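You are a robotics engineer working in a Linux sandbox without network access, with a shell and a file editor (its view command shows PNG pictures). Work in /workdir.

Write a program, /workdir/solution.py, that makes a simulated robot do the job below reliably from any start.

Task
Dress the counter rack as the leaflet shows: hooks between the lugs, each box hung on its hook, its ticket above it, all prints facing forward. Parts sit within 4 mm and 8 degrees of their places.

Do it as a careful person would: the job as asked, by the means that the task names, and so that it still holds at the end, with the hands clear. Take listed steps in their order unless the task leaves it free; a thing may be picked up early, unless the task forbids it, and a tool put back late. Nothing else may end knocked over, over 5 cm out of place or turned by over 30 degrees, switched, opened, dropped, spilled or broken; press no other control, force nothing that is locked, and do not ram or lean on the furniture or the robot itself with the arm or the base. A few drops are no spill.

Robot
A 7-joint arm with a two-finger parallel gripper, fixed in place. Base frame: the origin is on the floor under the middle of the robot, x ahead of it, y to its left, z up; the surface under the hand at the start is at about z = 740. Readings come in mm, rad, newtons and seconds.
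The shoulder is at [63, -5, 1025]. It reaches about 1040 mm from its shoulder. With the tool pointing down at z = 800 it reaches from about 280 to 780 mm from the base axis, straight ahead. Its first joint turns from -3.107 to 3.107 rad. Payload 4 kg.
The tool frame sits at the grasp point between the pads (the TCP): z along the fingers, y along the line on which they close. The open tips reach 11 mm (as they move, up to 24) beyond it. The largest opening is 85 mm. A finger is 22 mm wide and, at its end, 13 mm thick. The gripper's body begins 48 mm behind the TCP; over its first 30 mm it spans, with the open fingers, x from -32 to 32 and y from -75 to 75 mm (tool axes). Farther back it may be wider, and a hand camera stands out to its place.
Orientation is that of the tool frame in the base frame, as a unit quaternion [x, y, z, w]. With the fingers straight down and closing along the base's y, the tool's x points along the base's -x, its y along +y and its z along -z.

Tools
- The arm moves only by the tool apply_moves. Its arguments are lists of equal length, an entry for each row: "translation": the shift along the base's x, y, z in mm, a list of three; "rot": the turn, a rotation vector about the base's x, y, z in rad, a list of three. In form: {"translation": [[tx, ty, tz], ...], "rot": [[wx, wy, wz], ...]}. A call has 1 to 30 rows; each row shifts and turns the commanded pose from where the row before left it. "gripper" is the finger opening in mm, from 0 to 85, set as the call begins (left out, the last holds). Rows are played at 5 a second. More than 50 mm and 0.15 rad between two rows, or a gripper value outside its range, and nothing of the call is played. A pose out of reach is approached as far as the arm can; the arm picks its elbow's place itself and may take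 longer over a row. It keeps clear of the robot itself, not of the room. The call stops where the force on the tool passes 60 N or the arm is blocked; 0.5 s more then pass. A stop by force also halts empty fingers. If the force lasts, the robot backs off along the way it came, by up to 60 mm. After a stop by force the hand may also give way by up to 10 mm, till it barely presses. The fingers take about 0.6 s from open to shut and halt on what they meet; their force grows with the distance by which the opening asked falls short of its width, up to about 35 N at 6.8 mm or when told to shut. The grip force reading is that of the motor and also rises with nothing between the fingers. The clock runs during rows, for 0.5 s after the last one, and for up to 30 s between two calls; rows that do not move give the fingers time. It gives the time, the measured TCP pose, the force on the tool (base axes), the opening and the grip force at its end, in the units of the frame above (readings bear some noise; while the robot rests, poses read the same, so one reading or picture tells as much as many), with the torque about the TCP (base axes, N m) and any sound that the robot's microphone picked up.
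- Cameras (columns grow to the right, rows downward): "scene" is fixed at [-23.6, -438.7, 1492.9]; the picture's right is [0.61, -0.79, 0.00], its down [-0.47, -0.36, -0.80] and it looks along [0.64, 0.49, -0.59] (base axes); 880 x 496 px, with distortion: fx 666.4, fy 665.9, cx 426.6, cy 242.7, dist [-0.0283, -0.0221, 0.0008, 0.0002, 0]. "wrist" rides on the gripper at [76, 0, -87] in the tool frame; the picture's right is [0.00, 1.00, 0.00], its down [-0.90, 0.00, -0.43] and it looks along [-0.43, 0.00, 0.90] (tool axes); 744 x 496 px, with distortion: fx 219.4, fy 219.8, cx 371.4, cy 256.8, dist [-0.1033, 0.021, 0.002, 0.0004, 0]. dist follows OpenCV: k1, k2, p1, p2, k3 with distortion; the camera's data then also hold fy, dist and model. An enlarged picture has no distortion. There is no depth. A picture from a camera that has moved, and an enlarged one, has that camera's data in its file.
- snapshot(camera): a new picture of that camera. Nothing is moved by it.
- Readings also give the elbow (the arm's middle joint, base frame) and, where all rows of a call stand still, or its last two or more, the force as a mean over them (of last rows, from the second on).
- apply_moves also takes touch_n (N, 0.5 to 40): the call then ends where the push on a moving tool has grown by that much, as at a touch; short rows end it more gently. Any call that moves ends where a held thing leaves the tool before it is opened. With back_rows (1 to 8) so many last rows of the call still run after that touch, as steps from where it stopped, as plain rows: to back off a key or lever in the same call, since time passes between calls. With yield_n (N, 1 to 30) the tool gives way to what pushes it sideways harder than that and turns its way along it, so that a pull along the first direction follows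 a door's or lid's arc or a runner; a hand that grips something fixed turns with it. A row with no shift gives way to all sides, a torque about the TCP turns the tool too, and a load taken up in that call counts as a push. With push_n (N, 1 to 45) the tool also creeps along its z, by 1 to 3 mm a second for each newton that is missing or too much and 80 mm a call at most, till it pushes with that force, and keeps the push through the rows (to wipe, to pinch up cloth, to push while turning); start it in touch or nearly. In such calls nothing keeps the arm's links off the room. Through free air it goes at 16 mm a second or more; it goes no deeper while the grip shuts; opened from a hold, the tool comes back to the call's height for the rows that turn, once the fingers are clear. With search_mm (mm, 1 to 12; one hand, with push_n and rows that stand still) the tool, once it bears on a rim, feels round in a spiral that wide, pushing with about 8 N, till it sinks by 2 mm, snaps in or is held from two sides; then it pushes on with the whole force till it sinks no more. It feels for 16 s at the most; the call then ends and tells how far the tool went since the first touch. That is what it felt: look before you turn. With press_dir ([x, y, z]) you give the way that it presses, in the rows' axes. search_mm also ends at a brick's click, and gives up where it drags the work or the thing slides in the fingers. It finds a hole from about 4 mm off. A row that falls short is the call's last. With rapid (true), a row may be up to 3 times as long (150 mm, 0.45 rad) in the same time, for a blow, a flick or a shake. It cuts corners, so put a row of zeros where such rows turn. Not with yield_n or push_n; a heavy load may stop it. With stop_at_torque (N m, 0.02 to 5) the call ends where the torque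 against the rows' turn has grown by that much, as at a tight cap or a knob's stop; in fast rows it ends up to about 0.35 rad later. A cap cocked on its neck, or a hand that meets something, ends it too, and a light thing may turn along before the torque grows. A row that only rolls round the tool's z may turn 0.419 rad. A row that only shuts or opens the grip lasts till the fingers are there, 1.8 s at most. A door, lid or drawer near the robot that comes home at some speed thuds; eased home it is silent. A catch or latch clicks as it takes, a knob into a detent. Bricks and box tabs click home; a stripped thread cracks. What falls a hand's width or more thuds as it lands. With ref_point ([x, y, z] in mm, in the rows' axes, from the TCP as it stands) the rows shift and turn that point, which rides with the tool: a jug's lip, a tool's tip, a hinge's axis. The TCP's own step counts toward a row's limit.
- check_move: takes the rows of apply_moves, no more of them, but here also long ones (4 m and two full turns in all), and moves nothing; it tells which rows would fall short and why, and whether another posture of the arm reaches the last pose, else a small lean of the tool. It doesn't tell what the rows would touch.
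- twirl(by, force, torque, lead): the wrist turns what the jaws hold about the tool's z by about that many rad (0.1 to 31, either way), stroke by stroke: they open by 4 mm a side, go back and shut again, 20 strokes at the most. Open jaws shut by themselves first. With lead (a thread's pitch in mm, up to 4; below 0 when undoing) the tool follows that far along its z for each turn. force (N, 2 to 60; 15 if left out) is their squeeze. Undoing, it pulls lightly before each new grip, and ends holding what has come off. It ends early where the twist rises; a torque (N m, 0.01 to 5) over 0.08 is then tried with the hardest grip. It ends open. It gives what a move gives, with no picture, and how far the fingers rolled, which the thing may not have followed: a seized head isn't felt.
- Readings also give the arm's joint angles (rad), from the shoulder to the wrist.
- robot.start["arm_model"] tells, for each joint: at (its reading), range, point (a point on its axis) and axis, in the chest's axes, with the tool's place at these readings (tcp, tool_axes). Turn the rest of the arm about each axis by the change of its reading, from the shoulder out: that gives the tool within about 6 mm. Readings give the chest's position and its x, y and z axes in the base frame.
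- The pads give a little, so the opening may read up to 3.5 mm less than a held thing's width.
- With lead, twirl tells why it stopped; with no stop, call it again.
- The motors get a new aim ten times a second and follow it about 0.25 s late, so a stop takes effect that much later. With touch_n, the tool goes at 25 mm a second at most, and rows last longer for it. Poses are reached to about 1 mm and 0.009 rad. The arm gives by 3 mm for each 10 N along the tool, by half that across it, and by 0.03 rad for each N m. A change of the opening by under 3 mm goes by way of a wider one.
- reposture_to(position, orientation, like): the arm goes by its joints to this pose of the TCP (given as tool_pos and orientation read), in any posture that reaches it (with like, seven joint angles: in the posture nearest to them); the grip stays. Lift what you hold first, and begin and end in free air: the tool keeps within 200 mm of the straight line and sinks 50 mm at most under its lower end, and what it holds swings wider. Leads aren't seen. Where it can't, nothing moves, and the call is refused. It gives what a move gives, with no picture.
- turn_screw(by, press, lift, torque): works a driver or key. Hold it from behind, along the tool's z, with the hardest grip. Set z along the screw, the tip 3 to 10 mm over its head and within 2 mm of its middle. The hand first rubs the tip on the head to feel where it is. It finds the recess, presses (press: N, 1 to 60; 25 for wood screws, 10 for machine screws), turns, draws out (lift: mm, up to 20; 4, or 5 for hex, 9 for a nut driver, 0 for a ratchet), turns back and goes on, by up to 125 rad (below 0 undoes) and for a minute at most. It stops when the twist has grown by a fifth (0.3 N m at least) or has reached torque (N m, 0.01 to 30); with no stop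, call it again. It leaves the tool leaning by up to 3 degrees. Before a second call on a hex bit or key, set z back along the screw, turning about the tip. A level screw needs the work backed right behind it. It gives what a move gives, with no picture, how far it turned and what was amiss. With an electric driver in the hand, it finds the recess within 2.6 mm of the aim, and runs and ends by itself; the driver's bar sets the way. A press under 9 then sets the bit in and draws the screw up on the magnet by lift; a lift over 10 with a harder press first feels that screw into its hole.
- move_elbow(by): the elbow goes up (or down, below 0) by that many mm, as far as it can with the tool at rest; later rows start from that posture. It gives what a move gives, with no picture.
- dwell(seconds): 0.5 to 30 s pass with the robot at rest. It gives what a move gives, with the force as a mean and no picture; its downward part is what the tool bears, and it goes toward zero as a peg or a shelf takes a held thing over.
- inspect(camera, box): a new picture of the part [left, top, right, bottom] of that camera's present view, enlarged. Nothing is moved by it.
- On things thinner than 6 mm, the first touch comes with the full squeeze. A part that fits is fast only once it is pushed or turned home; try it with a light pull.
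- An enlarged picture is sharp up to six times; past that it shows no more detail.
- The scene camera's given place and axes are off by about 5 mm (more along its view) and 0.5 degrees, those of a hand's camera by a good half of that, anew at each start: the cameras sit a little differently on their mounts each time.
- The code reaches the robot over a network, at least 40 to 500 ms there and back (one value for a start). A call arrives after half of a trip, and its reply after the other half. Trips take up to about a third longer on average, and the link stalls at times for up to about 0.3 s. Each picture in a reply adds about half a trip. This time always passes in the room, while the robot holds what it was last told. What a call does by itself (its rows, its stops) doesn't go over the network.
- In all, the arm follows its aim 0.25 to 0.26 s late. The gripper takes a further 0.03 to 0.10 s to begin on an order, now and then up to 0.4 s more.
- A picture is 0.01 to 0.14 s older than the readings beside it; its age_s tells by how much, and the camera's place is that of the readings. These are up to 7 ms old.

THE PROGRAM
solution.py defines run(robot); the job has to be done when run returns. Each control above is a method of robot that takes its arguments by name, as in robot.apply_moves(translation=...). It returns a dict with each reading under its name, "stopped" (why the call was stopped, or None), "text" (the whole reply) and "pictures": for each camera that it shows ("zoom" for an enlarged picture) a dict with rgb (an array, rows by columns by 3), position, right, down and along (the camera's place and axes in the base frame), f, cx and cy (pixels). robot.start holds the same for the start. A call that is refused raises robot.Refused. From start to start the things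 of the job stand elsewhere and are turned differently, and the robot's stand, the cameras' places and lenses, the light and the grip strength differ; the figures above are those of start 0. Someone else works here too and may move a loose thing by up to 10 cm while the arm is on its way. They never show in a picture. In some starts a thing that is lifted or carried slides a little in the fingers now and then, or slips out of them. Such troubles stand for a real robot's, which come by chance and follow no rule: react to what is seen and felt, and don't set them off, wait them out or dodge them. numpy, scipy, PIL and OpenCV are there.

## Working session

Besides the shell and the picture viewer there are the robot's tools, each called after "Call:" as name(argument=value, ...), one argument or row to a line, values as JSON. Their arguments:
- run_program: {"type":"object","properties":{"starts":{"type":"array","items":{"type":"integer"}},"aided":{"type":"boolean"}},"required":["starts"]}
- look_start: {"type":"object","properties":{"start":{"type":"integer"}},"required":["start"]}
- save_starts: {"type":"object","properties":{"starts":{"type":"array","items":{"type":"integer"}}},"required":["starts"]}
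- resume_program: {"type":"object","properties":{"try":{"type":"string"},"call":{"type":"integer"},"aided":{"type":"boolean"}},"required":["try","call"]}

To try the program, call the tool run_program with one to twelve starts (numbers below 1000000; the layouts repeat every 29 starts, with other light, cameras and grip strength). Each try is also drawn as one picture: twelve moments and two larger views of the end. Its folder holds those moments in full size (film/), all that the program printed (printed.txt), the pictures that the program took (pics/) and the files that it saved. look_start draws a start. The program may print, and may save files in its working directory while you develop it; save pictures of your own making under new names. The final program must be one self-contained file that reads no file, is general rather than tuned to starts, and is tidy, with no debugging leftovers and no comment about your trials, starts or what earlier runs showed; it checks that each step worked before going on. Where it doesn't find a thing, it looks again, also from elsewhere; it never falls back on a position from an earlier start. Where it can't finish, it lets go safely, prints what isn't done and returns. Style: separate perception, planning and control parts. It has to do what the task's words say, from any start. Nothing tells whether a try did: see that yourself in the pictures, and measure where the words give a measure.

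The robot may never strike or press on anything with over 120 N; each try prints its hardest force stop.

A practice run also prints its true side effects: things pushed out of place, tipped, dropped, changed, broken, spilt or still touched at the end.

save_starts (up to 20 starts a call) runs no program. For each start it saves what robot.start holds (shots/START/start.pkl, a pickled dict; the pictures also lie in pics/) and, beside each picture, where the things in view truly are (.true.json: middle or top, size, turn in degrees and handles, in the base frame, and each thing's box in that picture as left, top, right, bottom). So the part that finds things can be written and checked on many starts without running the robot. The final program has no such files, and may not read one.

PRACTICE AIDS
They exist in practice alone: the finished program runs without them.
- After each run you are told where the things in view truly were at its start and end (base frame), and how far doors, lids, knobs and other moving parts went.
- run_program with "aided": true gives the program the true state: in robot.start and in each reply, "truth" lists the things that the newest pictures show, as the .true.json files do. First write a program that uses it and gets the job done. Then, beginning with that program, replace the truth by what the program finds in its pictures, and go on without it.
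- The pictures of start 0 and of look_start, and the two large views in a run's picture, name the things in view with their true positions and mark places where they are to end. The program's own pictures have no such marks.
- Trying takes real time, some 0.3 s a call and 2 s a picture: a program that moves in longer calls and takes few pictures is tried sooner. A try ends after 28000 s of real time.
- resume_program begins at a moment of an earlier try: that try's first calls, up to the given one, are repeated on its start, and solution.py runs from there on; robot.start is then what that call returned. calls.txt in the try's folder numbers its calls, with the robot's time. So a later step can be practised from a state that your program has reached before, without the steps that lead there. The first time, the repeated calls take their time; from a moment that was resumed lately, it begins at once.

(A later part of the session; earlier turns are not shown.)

```bash
cd /workdir && grep -v "^      " runs/014_start2/log.txt | cut -c1-190 | head -120
```

```text
RACK [0.73, 0.21]
CALIB [[0.7096121577384423, 0.7045924961208373, 0.0, 456.34734640767886], [-0.7045924961208373, 0.7096121577384423, 0.0, 450.55412527844646], [0.0, 0.0, 1.0, 740.0166813255684], [0.0, 0.0, 0
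RACK again 0.9478865227515898 0.9665683382497542 (np.float64(0.4029083528118644), np.float64(0.0007411404962401204))
SEEK red box False [(0.93, '[  44. -214.   88.] yaw 22 down [ 0.  0. -1.]'), (0.91, '[  44. -214.   88.] yaw -158 down [-0.  0. -1.]'), (0.34, '[  66. -208.   88.] yaw 5 down [-0.03  0.01 -1
    fit red box pics [8, 9] score 0.71 sup 0.90 moved [-0.2  0.8 -1. ] [-0.2 -0.2  0.3] TRUE err [-0.5  0.5 -0.8] tilt 0/0
  print 0.6714085236967497
SEEK green box False [(0.83, '[  85. -156.   80.] yaw -20 down [ 0.  0. -1.]'), (0.83, '[  85. -156.   80.] yaw 161 down [ 0.01  0.   -1.  ]'), (0.49, '[  74. -154.   80.] yaw 169 down [-0.0
    fit green box pics [10] score 0.69 sup 0.85 moved [-0.1  0.1 -0.4] [-0.2 -0.2  1. ] TRUE err [-0.5  0.4 -0. ] tilt 0/0
  print 0.002830057467103306
    fit green box pics [11] score 0.64 sup 0.86 moved [-0.2 -0.6 -0.4] [ 0.5 -0.2 -0.2] TRUE err [-0.3  0.5 -0.1] tilt 0/0
  print 0.008525316010017624
    fit green box pics [12, 13] score 0.48 sup 0.59 moved [-11.9   0.1   0.5] [-1.2 -1.2 -4.7] TRUE err [-2.1  0.8  0.3] tilt 3/0
  print -0.30706829117316214
    fit green box pics [12, 13] score 0.72 sup 0.84 moved [ 0.1  0.1 -0. ] [-0.1 -3.1 -2.8] TRUE err [-0.6  0.4  0.2] tilt 0/0
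SEEK blue box False [(0.83, '[   6. -143.   62.] yaw -10 down [ 0.  0. -1.]'), (0.82, '[   6. -143.   62.] yaw 171 down [ 0.01  0.   -1.  ]')]
    fit blue box pics [14] score 0.74 sup 0.85 moved [-0.6 -0.  -0.4] [-0.3 -0.4  1.4] TRUE err [-1.   0.8 -0.6] tilt 0/0
  print 0.28662627492558085
SEEK hook holder False [(0.66, '[-237. -167.    0.] yaw 22 down [ 0.01 -0.01 -1.  ]'), (0.48, '[-227. -193.    0.] yaw -157 down [-0.02 -0.   -1.  ]'), (0.34, '[-217. -216.   -0.] yaw -156 d
    fit hook holder pics [6, 7] score 0.58 sup 0.90 moved [-0.5 -0.7 -0.2] [-1.1 -0.2 -0.3] TRUE err [-0.2 -0.6  0.2] tilt 0/0
SEEK ticket holder False [(0.76, '[214. -96.   0.] yaw 4 down [-0.01  0.   -1.  ]'), (0.75, '[213. -97.  -0.] yaw -176 down [-0.   -0.01 -1.  ]')]
    fit ticket holder pics [4, 5, 6] score 0.72 sup 0.97 moved [-0.1  0.  -0.1] [-0.   0.1  0.2] TRUE err [-0.3  0.5  0. ] tilt 0/0
SEEK red ticket False [(0.71, '[213. -95.  19.] yaw 6 down [ 0.01  0.01 -1.  ]'), (0.48, '[213. -93.  19.] yaw -174 down [-0.02  0.01 -1.  ]'), (0.42, '[211. -62.  19.] yaw 5 down [ 0.01 -0.
    fit red ticket pics [4, 5, 6, 15] score 0.68 sup 0.96 moved [-0.2  0.2 -0.3] [-0.8 -0.1 -1.6] TRUE err [-0.8  0.7 -0.4] tilt 2/3
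SEEK green ticket False [(0.56, '[211. -62.  19.] yaw 5 down [ 0.   -0.01 -1.  ]'), (0.33, '[211. -61.  19.] yaw -176 down [ 0.    0.02 -1.  ]'), (0.08, '[218. -80.  19.] yaw -27 down [ 0.01
    fit green ticket pics [17, 18] score 0.64 sup 0.91 moved [ 0.1  0.6 -1.3] [ 1.5  0.3 -0.6] TRUE err [-0.7  0.2 -1.2] tilt 2/3
SEEK green ticket True [(0.23, '[212. -80.  25.] yaw 4 down [-0.01  0.99 -0.14]')]
SEEK blue ticket False [(0.65, '[ 217. -133.   19.] yaw 4 down [ 0.01 -0.03 -1.  ]'), (0.49, '[ 216. -133.   19.] yaw -176 down [ 0.01  0.03 -1.  ]'), (0.11, '[ 219. -121.   19.] yaw 155 dow
    fit blue ticket pics [4, 5, 6, 15, 16, 19] score 0.64 sup 0.92 moved [-0.5  0.4 -0.2] [ 1.1  0.1 -0.4] TRUE err [-0.5  0.1  0.1] tilt 3/3
SEEK left hook False [(0.74, '[-187. -148.   56.] yaw 23 down [ 0.01 -0.   -1.  ]'), (0.74, '[-237. -168.   56.] yaw 22 down [ 0.01 -0.01 -1.  ]'), (0.67, '[-288. -188.   56.] yaw 23 down [ 
    fit left hook pics [6, 7] score 0.70 sup 0.92 moved [ 0.1 -0.4  0.1] [ 0.1 -0.2 -0.6] TRUE err [ 0.2 -0.2  0.4] tilt 0/1
SEEK middle hook False [(0.74, '[-237. -168.   56.] yaw 22 down [ 0.01 -0.01 -1.  ]'), (0.67, '[-288. -188.   56.] yaw 23 down [ 0.01 -0.01 -1.  ]'), (0.61, '[-237. -168.   56.] yaw -159 dow
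    fit middle hook pics [6, 7] score 0.70 sup 0.89 moved [ 0.3 -0.6  0.1] [-0.2 -0.1 -0.3] TRUE err [-0.6 -0.5  0.5] tilt 1/1
SEEK right hook False [(0.67, '[-288. -188.   56.] yaw 23 down [ 0.01 -0.01 -1.  ]'), (0.54, '[-288. -188.   56.] yaw -154 down [ 0.    0.01 -1.  ]'), (0.49, '[-301. -187.   56.] yaw 96 down
    fit right hook pics [6, 7] score 0.61 sup 0.92 moved [ 0.9 -0.5  0.2] [-0.2  0.1 -1.6] TRUE err [-0.6  0.1  0.8] tilt 1/1
PART left hook [-187. -148.   56.] yaw 22 down [ 0.01 -0.01 -1.  ] y+0+ tip [  0.   0. -14.] 
    fit left hook pics [20] score 0.75 sup 0.89 moved [-0.   0.3 -0. ] [-0.2 -0.1 -0.2] TRUE err [-0.  -0.   0.5] tilt 0/1
    fit left hook pics [21] score 0.61 sup 0.85 moved [ 0.1 -0.  -0.1] [0.1 0.2 0.1] TRUE err [0.1 0.  0.4] tilt 1/1
    held left hook pics [22] score 0.57 sup 0.82 moved [0.4 0.1 0.8] [-0.5 -1.2  0.1] TRUE err [ 0.1 -0.1  0.6] tilt 1/0
    held left hook pics [23] score 0.63 sup 0.91 moved [-0.5 -0.3 -0.7] [0.3 0.2 0.4] TRUE err [-0.9 -0.2  0.1] tilt 1/1
  HOOK height -0.4290250412604504 True
    fit left hook pics [24] score 0.71 sup 0.84 moved [ 0.4 -0.   0.9] [ 2.1 -1.3 -0.1] TRUE err [-0.1  0.2  1.3] tilt 2/3
  JUDGE left hook 0.71 misfit 0.31 [ 0.  -0.5  0.5] [ 2.2 -1.1 -0.1]
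PART middle hook [-237. -168.   56.] yaw 21 down [ 0.01 -0.01 -1.  ] y+0+ tip [  0.   0. -14.] 
    fit middle hook pics [25] score 0.78 sup 0.89 moved [0.2 0.2 0.2] [ 0.1 -0.5  0.1] TRUE err [-0.3 -0.2  0.6] tilt 1/1
    fit middle hook pics [26] score 0.62 sup 0.86 moved [-0.2 -0.1 -0.2] [-0.2  0.4  0.2] TRUE err [-0.5 -0.4  0.5] tilt 1/1
    held middle hook pics [27] score 0.72 sup 0.80 moved [0.7 0.1 1. ] [-0.2 -0.8 -0. ] TRUE err [-0.2  0.2  0.9] tilt 0/1
    held middle hook pics [28] score 0.59 sup 0.88 moved [1.  0.1 0.2] [-0.   0.2 -0.1] TRUE err [0.4 0.2 1.8] tilt 0/0
  HOOK height 0.8481098794549702 True
    fit middle hook pics [29] score 0.74 sup 0.92 moved [-1.9 -0.2 -1.2] [-0.3  0.1  0.2] TRUE err [-0.8 -0.2  0.8] tilt 0/0
  JUDGE middle hook 0.74 misfit 0.21 [-1.1 -0.1 -0.4] [-0.3  0.2  0.5]
PART right hook [-287. -188.   56.] yaw 21 down [ 0.01 -0.01 -1.  ] y+0+ tip [  0.   0. -14.] 
    fit right hook pics [30] score 0.79 sup 0.94 moved [-0.3 -0.3 -0.1] [ 0.5 -0.3  0.5] TRUE err [-0.5 -0.   0.4] tilt 1/1
    fit right hook pics [31] score 0.63 sup 0.90 moved [ 0.3  0.3 -0.3] [-0.   0.2  0.1] TRUE err [-0.2  0.4  0.1] tilt 1/1
    held right hook pics [32] score 0.70 sup 0.89 moved [-0.8  0.3 -0.8] [-0.  -1.5 -0.1] TRUE err [-1.7 -0.2 -0.5] tilt 2/1
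    held right hook pics [33] score 0.56 sup 0.81 moved [2.  0.1 1.9] [-0.5  0.4 -0. ] TRUE err [ 0.3 -0.3  1.6] tilt 1/1
  HOOK height 7.452840884976521 True
    held right hook pics [34] score 0.57 sup 0.81 moved [ 0.5 -0.   0.8] [-0.1  0.9  0.2] TRUE err [ 0.6 -0.2  2.2] tilt 1/1
  HOOK height 10.27758039273539 True
    held right hook pics [35] score 0.56 sup 0.76 moved [-0.1  0.1 -0.5] [-0.  -0.7 -0.6] TRUE err [ 0.5 -0.1  1.6] tilt 1/0
  HOOK height 1.038316440728769 True
    fit right hook pics [36] score 0.72 sup 0.90 moved [-1.9 -0.2 -1.1] [1.4 0.1 0.2] TRUE err [-0.6  0.3  1.1] tilt 2/2
  JUDGE right hook 0.72 misfit 0.33 [-0.8 -0.9 -0. ] [1.5 0.1 0.1]
PART red box [  43. -213.   87.] yaw 22 down [-0.    0.01 -1.  ] x+11+ tip [  0.    2.  -31.8] 
    fit red box pics [37] score 0.79 sup 0.79 moved [ 0.4 -1.5  0.5] [ 0.6  0.2 -0.1] TRUE err [ 0.3 -0.5 -0.2] tilt 0/0
    fit red box pics [38] score 0.83 sup 0.87 moved [ 0.1  0.3 -0.5] [-0.3 -0.1 -0. ] TRUE err [ 0.4 -0.3 -0.7] tilt 0/0
    held red box pics [39] score 0.85 sup 0.85 moved [ 0.  -1.6 -1.1] [ 0.7 -0.3 -0.2] TRUE err [ 1.2 -0.4 -1.4] tilt 1/0
    held red box pics [40] score 0.83 sup 0.96 moved [-0.1  0.5 -0.2] [ 0.1 -0.1 -0.2] TRUE err [ 0.3 -1.1 -1.4] tilt 0/1
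    fit left hook pics [40] score 0.69 sup 0.88 moved [-0.1  0.1 -0.5] [0.4 1.3 0.2] TRUE err [-0.3  0.3  0.6] tilt 3/3
    fit red box pics [41] score 0.79 sup 0.93 moved [-0.7  1.   0.8] [-0.4 -0.8 -0.1] TRUE err [-0.3 -1.  -0.4] tilt 1/1
  JUDGE red box 0.79 misfit 0.59 [ 0.3  1.5 -1.9] [-0.4 -0.5  0. ]
PART green box [  85. -156.   80.] yaw -19 down [ 0.  0. -1.] x+11+ tip [  0.    1.2 -27.9] 
    fit green box pics [42] score 0.80 sup 0.85 moved [ 0.7 -1.1 -0.3] [ 0.6  0.4 -0. ] TRUE err [-0.3 -0.5 -0. ] tilt 1/0
    fit green box pics [43] score 0.72 sup 0.80 moved [ 0.   0.3 -0.7] [-0.4 -0.3  0. ] TRUE err [-0.1 -0.4 -0.7] tilt 0/0
    held green box pics [44] score 0.71 sup 0.79 moved [ 0.  -1.2 -1.9] [ 0.3 -0.2  0.1] TRUE err [-1.  -1.2 -2.3] tilt 0/0
    held green box pics [45] score 0.77 sup 0.95 moved [-0.1  0.2  0.9] [ 0.5 -0.1  0.1] TRUE err [ 0.1 -1.  -1.9] tilt 0/0
    fit middle hook pics [45] score 0.74 sup 0.89 moved [ 0.7  0.1 -0.1] [ 0.8 -0.3 -0.3] TRUE err [-0.3  0.1  0.3] tilt 0/1
    fit green box pics [46] score 0.79 sup 0.84 moved [ 0.1  0.8 -0.3] [ 2.  -0.5  0.6] TRUE err [ 0.6  0.5 -0.4] tilt 2/1
  JUDGE green box 0.79 misfit 0.93 [-0.3  2.3 -1.9] [ 1.9 -0.4  1.1]
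PART blue box [   6. -143.   61.] yaw -9 down [-0.    0.01 -1.  ] x+11- tip [  0.    2.  -31.8] 
    fit blue box pics [47] score 0.79 sup 0.89 moved [-0.2  0.7  0.4] [-0.1  0.2  0.8] TRUE err [-1.2  1.4 -0.2] tilt 0/0
    fit blue box pics [48] score 0.72 sup 0.92 moved [-0.1 -0.4 -0.4] [ 0.7 -0.1 -0. ] TRUE err [-1.3  1.3 -0.6] tilt 0/0
    held blue box pics [49] score 0.62 sup 0.87 moved [-0.   2.5  4.5] [-1.5  0.1  0.2] TRUE err [-0.5  3.1  4.6] tilt 1/0
    held blue box pics [50] score 0.59 sup 0.91 moved [-0.2 -1.   0.6] [ 0.4 -0.3  0.1] TRUE err [-1.1  2.3  5.1] tilt 0/1
    fit right hook pics [50] score 0.00 sup 0.00 moved [-0.  0.  0.] [0. 0. 0.] TRUE err [-0.6  0.3  1.1] tilt 2/2
    fit blue box pics [51] score 0.33 sup 0.30 moved [ -1.5 -11.3  -2.9] [5.2 3.4 0.2] TRUE err [-3.  11.1  3.7] tilt 6/0
    fit blue box pics [51] score 0.72 sup 0.73 moved [ -0.8 -20.1  -6.2] [ 3.4 -0.6  0.3] TRUE err [-1.   1.8  0.4] tilt 3/0
  JUDGE blue box 0.72 misfit 4.66 [ -1.4 -19.4  -2.1] [ 3.  -0.5  0.4]
    fit blue box pics [52, 53] score 0.30 sup 0.33 moved [ -6.2 -11.3  -2.8] [ 1.3  0.1 -0.1] TRUE err [-6.6  9.9  3.7] tilt 1/0
    fit blue box pics [52, 53] score 0.80 sup 0.82 moved [ -0.3 -20.1  -7.4] [ 0.2 -0.2  0.6] TRUE err [-0.7  0.7 -0.8] tilt 0/0
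  JUDGE blue box 0.80 misfit 4.97 [ -1.  -19.5  -3.3] [-0.2 -0.1  0.7]
PART blue box [ 89. -56. 138.] yaw 1 down [-0.  0. -1.] x+23+ tip [  0.    3.8 -31.2] 
    fit blue box pics [54] score 0.90 sup 0.92 moved [ 0.6 -0.5 -0.2] [-0.5  0.4 -0.2] TRUE err [-0.3  0.1 -1. ] tilt 1/0
    fit blue box pics [55] score 0.69 sup 0.93 moved [ 0.1 -0.7  0.3] [ 1.5 -0.2 -0. ] TRUE err [-0.1 -0.2 -0.6] tilt 1/0
    held blue box pics [56] score 0.69 sup 0.81 moved [ 0.2 -0.4 -3.2] [0.2 0.2 0.3] TRUE err [ 0.3 -0.4 -0.7] tilt 1/1
    held blue box pics [57] score 0.73 sup 0.91 moved [ 0.   0.4 -0.1] [0.2 0.  0.1] TRUE err [ 0.2 -0.4 -1.2] tilt 0/1
    fit right hook pics [57] score 0.66 sup 0.94 moved [ 0.3  0.1 -0. ] [ 0.8 -0.1  0.2] TRUE err [-0.2  0.5  0.7] tilt 2/3
    fit blue box pics [58] score 0.89 sup 0.94 moved [-0.2  1.1 -0.1] [-1.7  0.6  0.4] TRUE err [ 0.  -0.2 -1. ] tilt 2/1
  JUDGE blue box 0.89 misfit 0.75 [-0.7  1.8 -2.5] [-1.5  0.7  0.4]
PART blue ticket [ 216. -133.   19.] yaw 4 down [ 0.01 -0.05 -1.  ] x+23+ tip [0.  4.2 9.8] 
    fit blue ticket pics [59] score 0.91 sup 1.00 moved [ 0.3  0.2 -0.4] [0.  0.1 0.1] TRUE err [-0.3  0.3 -0.3] tilt 3/3
    fit blue ticket pics [60] score 0.65 sup 0.98 moved [ 0.3 -0.3 -0.4] [-0.1 -0.7 -0. ] TRUE err [-0.1  0.  -0.7] tilt 3/3
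    held blue ticket pics [61] score 0.70 sup 0.97 moved [ 0.2 -0.4  0. ] [-0.2 -0.   0.1] TRUE err [-0.5  0.3 -0.2] tilt 3/3
    held blue ticket pics [62] score 0.83 sup 0.88 moved [0.1 0.1 0.1] [ 0.1 -0.1  0.2] TRUE err [ 0.1  0.7 -0.3] tilt 2/2
    fit right hook pics [62] score 0.70 sup 0.78 moved [ 0.3 -0.1 -0. ] [ 0.9  0.4 -0.4] TRUE err [-0.1  0.5  0.2] tilt 3/3
  TICKET height 0.4220168959449069
    fit blue ticket pics [63] score 0.86 sup 1.00 moved [-0.5 -0.6 -0.4] [ 5.  -0.6 -0. ] TRUE err [-0.  -0.1 -0.7] tilt 8/8
  JUDGE blue ticket 0.86 misfit 1.01 [-0.9 -2.3 -0.1] [ 8.   0.3 -0. ]
TROUBLE reposture_to was refused: it found no way there; nothing moved
RACK again 0.9588467306731578 0.9754299754299754 (np.float64(0.36164200887517955), np.float64(0.0014594642474256567))
    fit hook holder pics [66, 67] score 0.88 sup 0.93 moved [ 0.1  0.6 -0.2] [-0.1  0.1  0. ] TRUE err [-1.  -0.6  0.1] tilt 0/0
    fit ticket holder pics [64, 65, 66] score 0.91 sup 0.98 moved [-0.  -0.1  0. ] [ 0.  0. -0.] TRUE err [-0.3  0.4  0. ] tilt 0/0
    fit red ticket pics [64, 65, 66] score 0.65 sup 0.96 moved [-0.1 -0.5  0. ] [-1.3 -0.2 -0. ] TRUE err [-0.9  0.4 -0.3] tilt 3/3
    fit green ticket pics [64, 65, 66] score 0.48 sup 0.94 moved [-0.1  0.9  0.1] [ 0.8 -0.2  0.1] TRUE err [-0.8  1.  -1.1] tilt 3/3
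SEEK green ticket False [(0.53, '[212. -62.  19.] yaw 4 down [-0.01 -0.02 -1.  ]'), (0.32, '[211. -61.  19.] yaw -176 down [-0.    0.02 -1.  ]'), (0.09, '[212. -53.  19.] yaw 164 down [-0.01
    fit green ticket pics [69, 70] score 0.63 sup 0.90 moved [-0.1  0.5 -0.7] [1.5 0.6 0. ] TRUE err [-0.6  0.3 -0.8] tilt 2/3
SEEK green ticket True [(0.2, '[212. -80.  25.] yaw 4 down [-0.04  0.99 -0.15]'), (0.18, '[202. -73.  22.] yaw -87 down [ 0.07  1.   -0.  ]')]
SEEK green ticket True [(0.21, '[212. -58.  26.] yaw 180 down [0.15 0.98 0.12]'), (0.21, '[213. -83.  31.] yaw 7 down [ 0.1   0.99 -0.06]'), (0.14, '[-106.   43.   14.] yaw 82 down [ 0.16 -0
PART red ticket [213. -96.  19.] yaw 4 down [ 0.01  0.05 -1.  ] x+23+ tip [0.  4.2 9.8] 
    fit red ticket pics [71] score 0.87 sup 1.00 moved [ 1.  -0.4 -0.2] [0.  0.1 0.1] TRUE err [ 0.2  0.  -0.6] tilt 3/3
    fit red ticket pics [72] score 0.69 sup 1.00 moved [ 0.3 -0.5 -0.7] [-0.1 -0.7  0.2] TRUE err [ 0.3 -0.4 -1.2] tilt 3/3
```

```bash
cd /workdir && ls src && wc -l src/* && grep -v "^      " runs/014_start2/log.txt | wc -l && grep -v "^      " runs/014_start2/log.txt | sed -n 100,260p | cut -c1-220
```

```text
a_geom.py
b_shapes.py
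c_fit.py
d_find.py
e_scene.py
k_arm.py
l_plan.py
m_control.py
n_lookout.py
o_job.py
z_dev.py
  151 src/a_geom.py
  228 src/b_shapes.py
  263 src/c_fit.py
  131 src/d_find.py
   74 src/e_scene.py
   83 src/k_arm.py
  216 src/l_plan.py
  130 src/m_control.py
  204 src/n_lookout.py
  240 src/o_job.py
   53 src/z_dev.py
 1773 total
226
    fit blue ticket pics [59] score 0.91 sup 1.00 moved [ 0.3  0.2 -0.4] [0.  0.1 0.1] TRUE err [-0.3  0.3 -0.3] tilt 3/3
    fit blue ticket pics [60] score 0.65 sup 0.98 moved [ 0.3 -0.3 -0.4] [-0.1 -0.7 -0. ] TRUE err [-0.1  0.  -0.7] tilt 3/3
    held blue ticket pics [61] score 0.70 sup 0.97 moved [ 0.2 -0.4  0. ] [-0.2 -0.   0.1] TRUE err [-0.5  0.3 -0.2] tilt 3/3
    held blue ticket pics [62] score 0.83 sup 0.88 moved [0.1 0.1 0.1] [ 0.1 -0.1  0.2] TRUE err [ 0.1  0.7 -0.3] tilt 2/2
    fit right hook pics [62] score 0.70 sup 0.78 moved [ 0.3 -0.1 -0. ] [ 0.9  0.4 -0.4] TRUE err [-0.1  0.5  0.2] tilt 3/3
  TICKET height 0.4220168959449069
    fit blue ticket pics [63] score 0.86 sup 1.00 moved [-0.5 -0.6 -0.4] [ 5.  -0.6 -0. ] TRUE err [-0.  -0.1 -0.7] tilt 8/8
  JUDGE blue ticket 0.86 misfit 1.01 [-0.9 -2.3 -0.1] [ 8.   0.3 -0. ]
TROUBLE reposture_to was refused: it found no way there; nothing moved
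RACK again 0.9588467306731578 0.9754299754299754 (np.float64(0.36164200887517955), np.float64(0.0014594642474256567))
    fit hook holder pics [66, 67] score 0.88 sup 0.93 moved [ 0.1  0.6 -0.2] [-0.1  0.1  0. ] TRUE err [-1.  -0.6  0.1] tilt 0/0
    fit ticket holder pics [64, 65, 66] score 0.91 sup 0.98 moved [-0.  -0.1  0. ] [ 0.  0. -0.] TRUE err [-0.3  0.4  0. ] tilt 0/0
    fit red ticket pics [64, 65, 66] score 0.65 sup 0.96 moved [-0.1 -0.5  0. ] [-1.3 -0.2 -0. ] TRUE err [-0.9  0.4 -0.3] tilt 3/3
    fit green ticket pics [64, 65, 66] score 0.48 sup 0.94 moved [-0.1  0.9  0.1] [ 0.8 -0.2  0.1] TRUE err [-0.8  1.  -1.1] tilt 3/3
SEEK green ticket False [(0.53, '[212. -62.  19.] yaw 4 down [-0.01 -0.02 -1.  ]'), (0.32, '[211. -61.  19.] yaw -176 down [-0.    0.02 -1.  ]'), (0.09, '[212. -53.  19.] yaw 164 down [-0.01  0.   -1.  ]'), (0.06, '[217.
    fit green ticket pics [69, 70] score 0.63 sup 0.90 moved [-0.1  0.5 -0.7] [1.5 0.6 0. ] TRUE err [-0.6  0.3 -0.8] tilt 2/3
SEEK green ticket True [(0.2, '[212. -80.  25.] yaw 4 down [-0.04  0.99 -0.15]'), (0.18, '[202. -73.  22.] yaw -87 down [ 0.07  1.   -0.  ]')]
SEEK green ticket True [(0.21, '[212. -58.  26.] yaw 180 down [0.15 0.98 0.12]'), (0.21, '[213. -83.  31.] yaw 7 down [ 0.1   0.99 -0.06]'), (0.14, '[-106.   43.   14.] yaw 82 down [ 0.16 -0.99  0.03]'), (0.11, '[189. -7
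PART red ticket [213. -96.  19.] yaw 4 down [ 0.01  0.05 -1.  ] x+23+ tip [0.  4.2 9.8] 
    fit red ticket pics [71] score 0.87 sup 1.00 moved [ 1.  -0.4 -0.2] [0.  0.1 0.1] TRUE err [ 0.2  0.  -0.6] tilt 3/3
    fit red ticket pics [72] score 0.69 sup 1.00 moved [ 0.3 -0.5 -0.7] [-0.1 -0.7  0.2] TRUE err [ 0.3 -0.4 -1.2] tilt 3/3
    held red ticket pics [73] score 0.72 sup 0.91 moved [-0.  -0.1  1.2] [-0.   0.2  0.8] TRUE err [0.1 0.7 0.2] tilt 3/3
    held red ticket pics [74] score 0.84 sup 0.91 moved [0.1 0.2 0.5] [0.2 0.1 0.6] TRUE err [0.3 0.8 0.6] tilt 3/3
    fit left hook pics [74] score 0.75 sup 0.82 moved [ 0.2  0.2 -0.1] [ 0.7  0.2 -0.1] TRUE err [-0.2  0.6  0.2] tilt 3/3
  TICKET height 0.574189632744087
    fit red ticket pics [75] score 0.88 sup 1.00 moved [-0.6 -1.7 -0.7] [4.2 0.1 0.3] TRUE err [-0.2  0.  -0.8] tilt 7/7
  JUDGE red ticket 0.88 misfit 0.93 [-0.8 -1.7 -0.2] [7.4 0.7 0. ]
PART blue ticket [ 89.  -2. 202.] yaw -0 down [ 0.01 -0.14 -0.99] x+23+ tip [0.  4.2 9.8] 
    fit blue ticket pics [76] score 0.84 sup 1.00 moved [ 0.1 -0.1 -0.2] [0.1 0.  0.1] TRUE err [ 0.1 -0.1 -0.8] tilt 8/8
    fit blue ticket pics [77] score 0.89 sup 1.00 moved [ 0.1 -0.1  0.1] [-0.2 -0.3  0.1] TRUE err [ 0.1 -0.3 -0.7] tilt 8/8
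    held blue ticket pics [78] score 0.87 sup 0.95 moved [ 0.  -0.   0.1] [-0.5  0.   0. ] TRUE err [-0.3  0.6 -0.1] tilt 7/7
    held blue ticket pics [79] score 0.85 sup 0.96 moved [0.1 0.1 0.1] [ 0.1 -0.1 -0.1] TRUE err [ 0.6 -0.   0.6] tilt 4/4
    fit right hook pics [79] score 0.62 sup 0.54 moved [ 0.1  2.1 -0.1] [-1.6  0.  -0. ] TRUE err [-0.   2.3  1.1] tilt 2/3
  TICKET height 13.755718699888615
    held blue ticket pics [80] score 0.82 sup 0.95 moved [ 0.1 -0.1  0.1] [-0.1 -0.   0. ] TRUE err [0.3 0.2 0.4] tilt 2/2
    fit right hook pics [80] score 0.67 sup 0.77 moved [-0.1 -2.   0.1] [ 0.9 -0.  -0.1] TRUE err [-0.2  0.5  0.6] tilt 2/3
  TICKET height 0.5005327191913977
    fit blue ticket pics [81] score 0.88 sup 1.00 moved [-0.5 -1.2 -0.4] [5.7 0.1 0.4] TRUE err [-0.1 -0.2 -0.6] tilt 8/8
  JUDGE blue ticket 0.88 misfit 1.01 [-0.9 -2.4 -0.1] [8.1 0.5 0.1]
TROUBLE reposture_to was refused: it found no way there; nothing moved
RACK again 0.9637677810579174 0.9815270935960592 (np.float64(0.4285892163656093), np.float64(0.0005049317272858784))
    fit hook holder pics [84, 85] score 0.88 sup 0.95 moved [-0.2 -0.1 -0.1] [-0.2 -0.1 -0.1] TRUE err [-1.3 -0.7 -0. ] tilt 1/0
    fit ticket holder pics [82, 83, 84] score 0.92 sup 0.98 moved [-0.2 -0.1 -0.2] [-0.2 -0.  -0. ] TRUE err [-0.4  0.3 -0.1] tilt 1/0
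    fit green ticket pics [82, 83, 84] score 0.51 sup 0.97 moved [-0.7  0.6  0.2] [0.6 0.3 0.1] TRUE err [-1.2  0.7 -0.5] tilt 3/3
PART green ticket [211. -61.  18.] yaw 4 down [ 0.01 -0.05 -1.  ] x+23+ tip [0.  4.2 9.8] 
    fit green ticket pics [86] score 0.86 sup 1.00 moved [ 0.8 -0.5 -0. ] [ 0.1  0.1 -0.3] TRUE err [-0.4  0.3 -0.6] tilt 3/3
    fit green ticket pics [87] score 0.61 sup 0.97 moved [ 0.1 -0.  -0.4] [ 0.2 -0.6  0.3] TRUE err [-0.4  0.2 -1. ] tilt 3/3
    held green ticket pics [88] score 0.72 sup 0.93 moved [-0.1  0.   1. ] [-0.   0.2  0. ] TRUE err [-0.3  0.2 -0.2] tilt 3/3
    held green ticket pics [89] score 0.85 sup 0.98 moved [-0.1  0.2  0.2] [0.2 0.2 0. ] TRUE err [-0.4  0.   0.7] tilt 1/1
    fit middle hook pics [89] score 0.60 sup 0.55 moved [0.5 2.2 0. ] [-1.5 -0.1 -0.1] TRUE err [0.2 2.  2.1] tilt 1/3
  TICKET height 14.27106436067567
    held green ticket pics [90] score 0.82 sup 0.97 moved [0.  0.  0.4] [-0.   0.1 -0.2] TRUE err [ 0.1 -0.2  0.9] tilt 1/1
    fit middle hook pics [90] score 0.62 sup 0.63 moved [-0.2  0.7  0. ] [-0.   0.  -0.1] TRUE err [-0.   2.7  2.2] tilt 1/3
  TICKET height 14.508437200650992
    held green ticket pics [91] score 0.83 sup 0.95 moved [ 0. -0. -0.] [-0.   0.  -0.2] TRUE err [ 0.2 -0.1  0.3] tilt 1/1
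    fit middle hook pics [91] score 0.65 sup 0.63 moved [-0.2 -1.4  0. ] [-4.  1. -0.] TRUE err [-0.4  0.8  4.4] tilt 5/3
  TICKET height 14.584770980837547
    held green ticket pics [92] score 0.79 sup 0.83 moved [ 0.  -0.   0.1] [-0.   0.1 -0.2] TRUE err [0.3 0.2 1. ] tilt 5/6
    fit middle hook pics [92] score 0.64 sup 0.62 moved [ 0.5 -0.1  0. ] [-0.1 -1.   0. ] TRUE err [0.2 0.7 4.5] tilt 5/3
  TICKET height 15.060442776738213
    held green ticket pics [93] score 0.80 sup 0.88 moved [ 0.   0.  -0.1] [-0.   0.1 -0.2] TRUE err [-0.1  0.9  0.5] tilt 5/6
    fit middle hook pics [93] score 0.64 sup 0.67 moved [-0.4  0.2  0. ] [-0.   0.4  0.1] TRUE err [-0.2  0.9  4.6] tilt 5/3
  TICKET height 14.720646168058753
    held green ticket pics [94] score 0.79 sup 0.88 moved [-0.1 -0.1 -0.2] [-0.   0.1 -0. ] TRUE err [0.3 0.5 0.7] tilt 5/5
    fit middle hook pics [94] score 0.65 sup 0.65 moved [ 0.1 -0.1 -0. ] [-0.1 -0.3 -0.1] TRUE err [-0.   0.8  4.6] tilt 5/3
  TICKET height 14.466628125134765
TROUBLE the green ticket does not go into its place
RACK again 0.9622136297474922 0.9753694581280788 (np.float64(0.3795494865799955), np.float64(0.001568875543213641))
    fit hook holder pics [97, 98] score 0.88 sup 0.93 moved [ 0.   0.2 -0.1] [0.1 0.1 0.1] TRUE err [-1.2 -0.6 -0.1] tilt 0/0
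    fit ticket holder pics [95, 96, 97] score 0.93 sup 0.98 moved [-0.3  0.8  0. ] [0.4 0.3 0.1] TRUE err [-0.   0.3 -0.1] tilt 0/0
SEEK green ticket False []
SEEK green ticket True [(0.82, '[ -33. -138.    2.] yaw 58 down [-0.03  1.    0.02]'), (0.57, '[ -34. -138.    3.] yaw -122 down [ 0.02 -1.    0.02]'), (0.51, '[ -52. -127.    1.] yaw -122 down [ 0.03  1.   -0.08]'), (0.
    fit green ticket pics [100] score 0.72 sup 0.82 moved [0.3 3.6 1.3] [ 2.5 -1.5  4.7] TRUE err [ 0.2  0.4 -0.2] tilt 92/90
    fit green ticket pics [100] score 0.53 sup 0.93 moved [-0.6 -2.3  0.6] [0.1 0.2 1.2] TRUE err [ 0.2  0.4 -0.1] tilt 92/90
    fit green ticket pics [100] score 0.49 sup 0.57 moved [-0.   1.6 -0.6] [-0.7 -1.  -2.6] TRUE err [ 0.3  0.5 -1.6] tilt 83/90
TROUBLE no grip takes the green ticket from where it lies
RACK again 0.9613335042468446 0.9802955665024631 (np.float64(0.35873412801623383), np.float64(0.0018832670749283455))
    fit hook holder pics [103, 104] score 0.89 sup 0.94 moved [-0.1  0.1 -0. ] [0.2 0.  0.1] TRUE err [-1.3 -0.6 -0.2] tilt 0/0
    fit ticket holder pics [101, 102, 103] score 0.93 sup 0.99 moved [0.  0.1 0.1] [0.1 0.  0. ] TRUE err [-0.   0.4 -0. ] tilt 0/0
    fit green ticket pics [101, 102, 103, 104] score 0.76 sup 0.98 moved [-0.5 -0.3 -0.2] [-0.3  0.5 -0.3] TRUE err [ 0.1 -0.1  0. ] tilt 93/90
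TROUBLE no grip takes the green ticket from where it lies
RACK again 0.9660281616874635 0.9705159705159705 (np.float64(0.3435239957180572), np.float64(0.0010636666395452755))
    fit hook holder pics [105, 106] score 0.88 sup 0.94 moved [ 0.  -0.  -0.1] [-0. -0. -0.] TRUE err [-1.2 -0.6 -0.3] tilt 0/0
    fit ticket holder pics [106, 107, 108] score 0.93 sup 0.99 moved [-0.2 -0.  -0.2] [-0.2  0.2 -0. ] TRUE err [-0.2  0.4 -0.2] tilt 0/0
    fit green ticket pics [105, 106, 107, 108] score 0.75 sup 0.98 moved [-0.1  0.2 -0. ] [ 0.7  0.1 -0.1] TRUE err [ 0.1 -0.2 -0. ] tilt 92/90
TROUBLE no grip takes the green ticket from where it lies
RACK again 0.9583539591849842 0.9728729963008631 (np.float64(0.30065027720557536), np.float64(0.0017710540140026096))
    fit hook holder pics [111, 112] score 0.90 sup 0.95 moved [-0.1  0.1 -0.1] [-0.   0.2  0.1] TRUE err [-1.3 -0.5 -0.4] tilt 0/0
    fit ticket holder pics [109, 110, 111] score 0.92 sup 0.99 moved [ 0.2 -0.1  0.2] [ 0.   0.1 -0. ] TRUE err [0.  0.4 0. ] tilt 0/0
    fit green ticket pics [109, 110, 111, 112] score 0.77 sup 0.98 moved [ 0.1  0.1 -0. ] [ 0.2  0.1 -0.2] TRUE err [ 0.2 -0.1 -0.1] tilt 92/90
PART blue ticket [ 89.  -2. 202.] yaw 0 down [ 0.01 -0.14 -0.99] x+23+ tip [0.  4.2 9.8] 
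    fit blue ticket pics [113] score 0.86 sup 1.00 moved [-0.3  0.  -0.1] [ 0.  -0.   0.1] TRUE err [-0.3 -0.1 -0.7] tilt 8/8
    fit blue ticket pics [114] score 0.88 sup 0.99 moved [ 0.4 -0.2 -0.1] [-0.2 -0.5  0. ] TRUE err [-0.  -0.3 -0.9] tilt 8/8
    held blue ticket pics [115] score 0.85 sup 0.97 moved [0.1 0.2 0.6] [-0.2 -0.1 -0.1] TRUE err [-0.3 -0.6  0.6] tilt 8/8
    held blue ticket pics [116] score 0.83 sup 0.93 moved [0.2 0.1 0.1] [ 0.2 -0.1 -0. ] TRUE err [-0.2 -0.1  0. ] tilt 3/2
    fit right hook pics [116] score 0.43 sup 0.79 moved [-0.1  4.2 -0.1] [-1.  0.  0.] TRUE err [-0.2  4.5  1.2] tilt 2/3
  TICKET height 0.7644307443988652
    fit blue ticket pics [117] score 0.84 sup 1.00 moved [-0.3 -0.8 -0.9] [ 0.2 -0.1  0.3] TRUE err [-0.8 -0.4 -0.7] tilt 3/3
  JUDGE blue ticket 0.84 misfit 0.89 [-1.  -3.  -0.3] [ 2.6  0.5 -0. ]
TROUBLE no grip takes the green ticket from where it lies
RACK again 0.9577987823831029 0.9642857142857143 (np.float64(0.3524642030206786), np.float64(0.0008250561779696602))
    fit hook holder pics [118, 119] score 0.88 sup 0.92 moved [-0.  -0.1 -0.1] [-0.2 -0.2 -0.1] TRUE err [-1.4 -0.5 -0.5] tilt 1/0
    fit ticket holder pics [119, 120, 121] score 0.93 sup 0.99 moved [-0.1  0.   0. ] [ 0.  -0.2 -0. ] TRUE err [-0.1  0.4  0.1] tilt 0/0
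    fit green ticket pics [118, 119, 120, 121] score 0.77 sup 0.98 moved [-0.4 -0.3  0. ] [-0.4  0.2 -0.5] TRUE err [ 0.  -0.3  0.1] tilt 92/90
PART green ticket [ -33. -138.    1.] yaw 58 down [0.   1.   0.04] x+112+ tip [-0.  -3.7 12. ] REST [   7. -220.   34.] yaw 90 down [-0.    0.37  0.93]
    fit green ticket pics [122] score 0.70 sup 0.61 moved [1.  0.4 1.5] [ 0.5 -0.3 -0.1] TRUE err [-0.8  1.3 -0.3] tilt 92/90
    fit green ticket pics [123] score 0.72 sup 0.72 moved [ 0.1 -0.3 -1.5] [ 0.5 -0.6 -0.9] TRUE err [0.5 0.5 0.1] tilt 91/90
    held green ticket pics [124] score 0.70 sup 0.76 moved [-0.   1.3  0.5] [-0.   1.1 -0.2] TRUE err [-0.3  0.4 -0.9] tilt 91/90
    fit green ticket pics [125] score 0.07 sup 0.22 moved [ 1.3 -1.8  0.7] [ 0.4 -1.1 -0.9] TRUE err [-14.7   2.3  23.2] tilt 158/90
TROUBLE the green ticket is no longer where it was
RACK again 0.9656742765102401 0.9828009828009828 (np.float64(0.3506759682460638), np.float64(0.0005946160731110068))
    fit hook holder pics [128, 129] score 0.88 sup 0.94 moved [-0.  -0.2 -0.1] [0.1 0.  0.1] TRUE err [-1.3 -0.8 -0.6] tilt 0/0
    fit ticket holder pics [126, 127, 128] score 0.94 sup 0.99 moved [ 0.2  0.  -0. ] [-0.  -0.1  0. ] TRUE err [0.1 0.4 0. ] tilt 0/0
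SEEK green ticket False []
SEEK green ticket True [(0.68, '[  25. -223.    2.] yaw 85 down [-0.03  1.    0.03]'), (0.52, '[  24. -223.    2.] yaw -94 down [ 0.01 -1.    0.04]'), (0.42, '[   3. -221.    1.] yaw -95 down [-0.    1.   -0.06]'), (0.34
    fit green ticket pics [131] score 0.76 sup 0.87 moved [0.5 1.3 0.9] [ 1.7 -1.   1.8] TRUE err [-0.9  0.4 -0.5] tilt 91/90
    fit green ticket pics [131] score 0.57 sup 0.95 moved [-0.4 -0.6  0.1] [-1.4  0.9  1.7] TRUE err [-0.8  0.4 -0.2] tilt 91/90
    fit green ticket pics [131] score 0.46 sup 0.60 moved [ 0.   0.6 -0.3] [-1.3 -2.4 -0.2] TRUE err [-1.1  0.9 -2. ] tilt 85/90
PART green ticket [  24. -222.    1.] yaw 86 down [0.01 1.   0.02] x+90+ tip [-0.  -0.5 14. ] REST [  -7. -220.   13.] yaw -90 down [-0.    0.37 -0.93]
    fit green ticket pics [132] score 0.75 sup 0.73 moved [ 0.4 -0.8 -0.2] [-1.4 -0.3 -1.6] TRUE err [-0.8  0.7  0. ] tilt 93/90
    fit green ticket pics [133] score 0.74 sup 0.68 moved [ 0.3 -0.4  0.1] [-0.5  0.4  0.9] TRUE err [-0.9  1.1  0.4] tilt 93/90
    held green ticket pics [134] score 0.72 sup 0.75 moved [ 0.2  2.1 -0.6] [ 3.7 -0.2  0. ] TRUE err [0.3 1.7 0.2] tilt 90/90
TROUBLE the part slipped from the fingers
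RACK again 0.9597898934912429 0.980246913580247 (np.float64(0.2931620948278266), np.float64(0.0010964884085313577))
    fit hook holder pics [137, 138] score 0.89 sup 0.93 moved [-0.   0.2 -0.1] [0.1 0.1 0. ] TRUE err [-1.3 -0.6 -0.6] tilt 0/0
    fit ticket holder pics [135, 136, 137] score 0.93 sup 0.99 moved [-0.1  0.1  0.1] [0.1 0.1 0. ] TRUE err [0.  0.5 0.1] tilt 0/0
END 1726.3 real 1657 [('blue box', 2), ('green ticket', 7), ('blue ticket', 3)]
```

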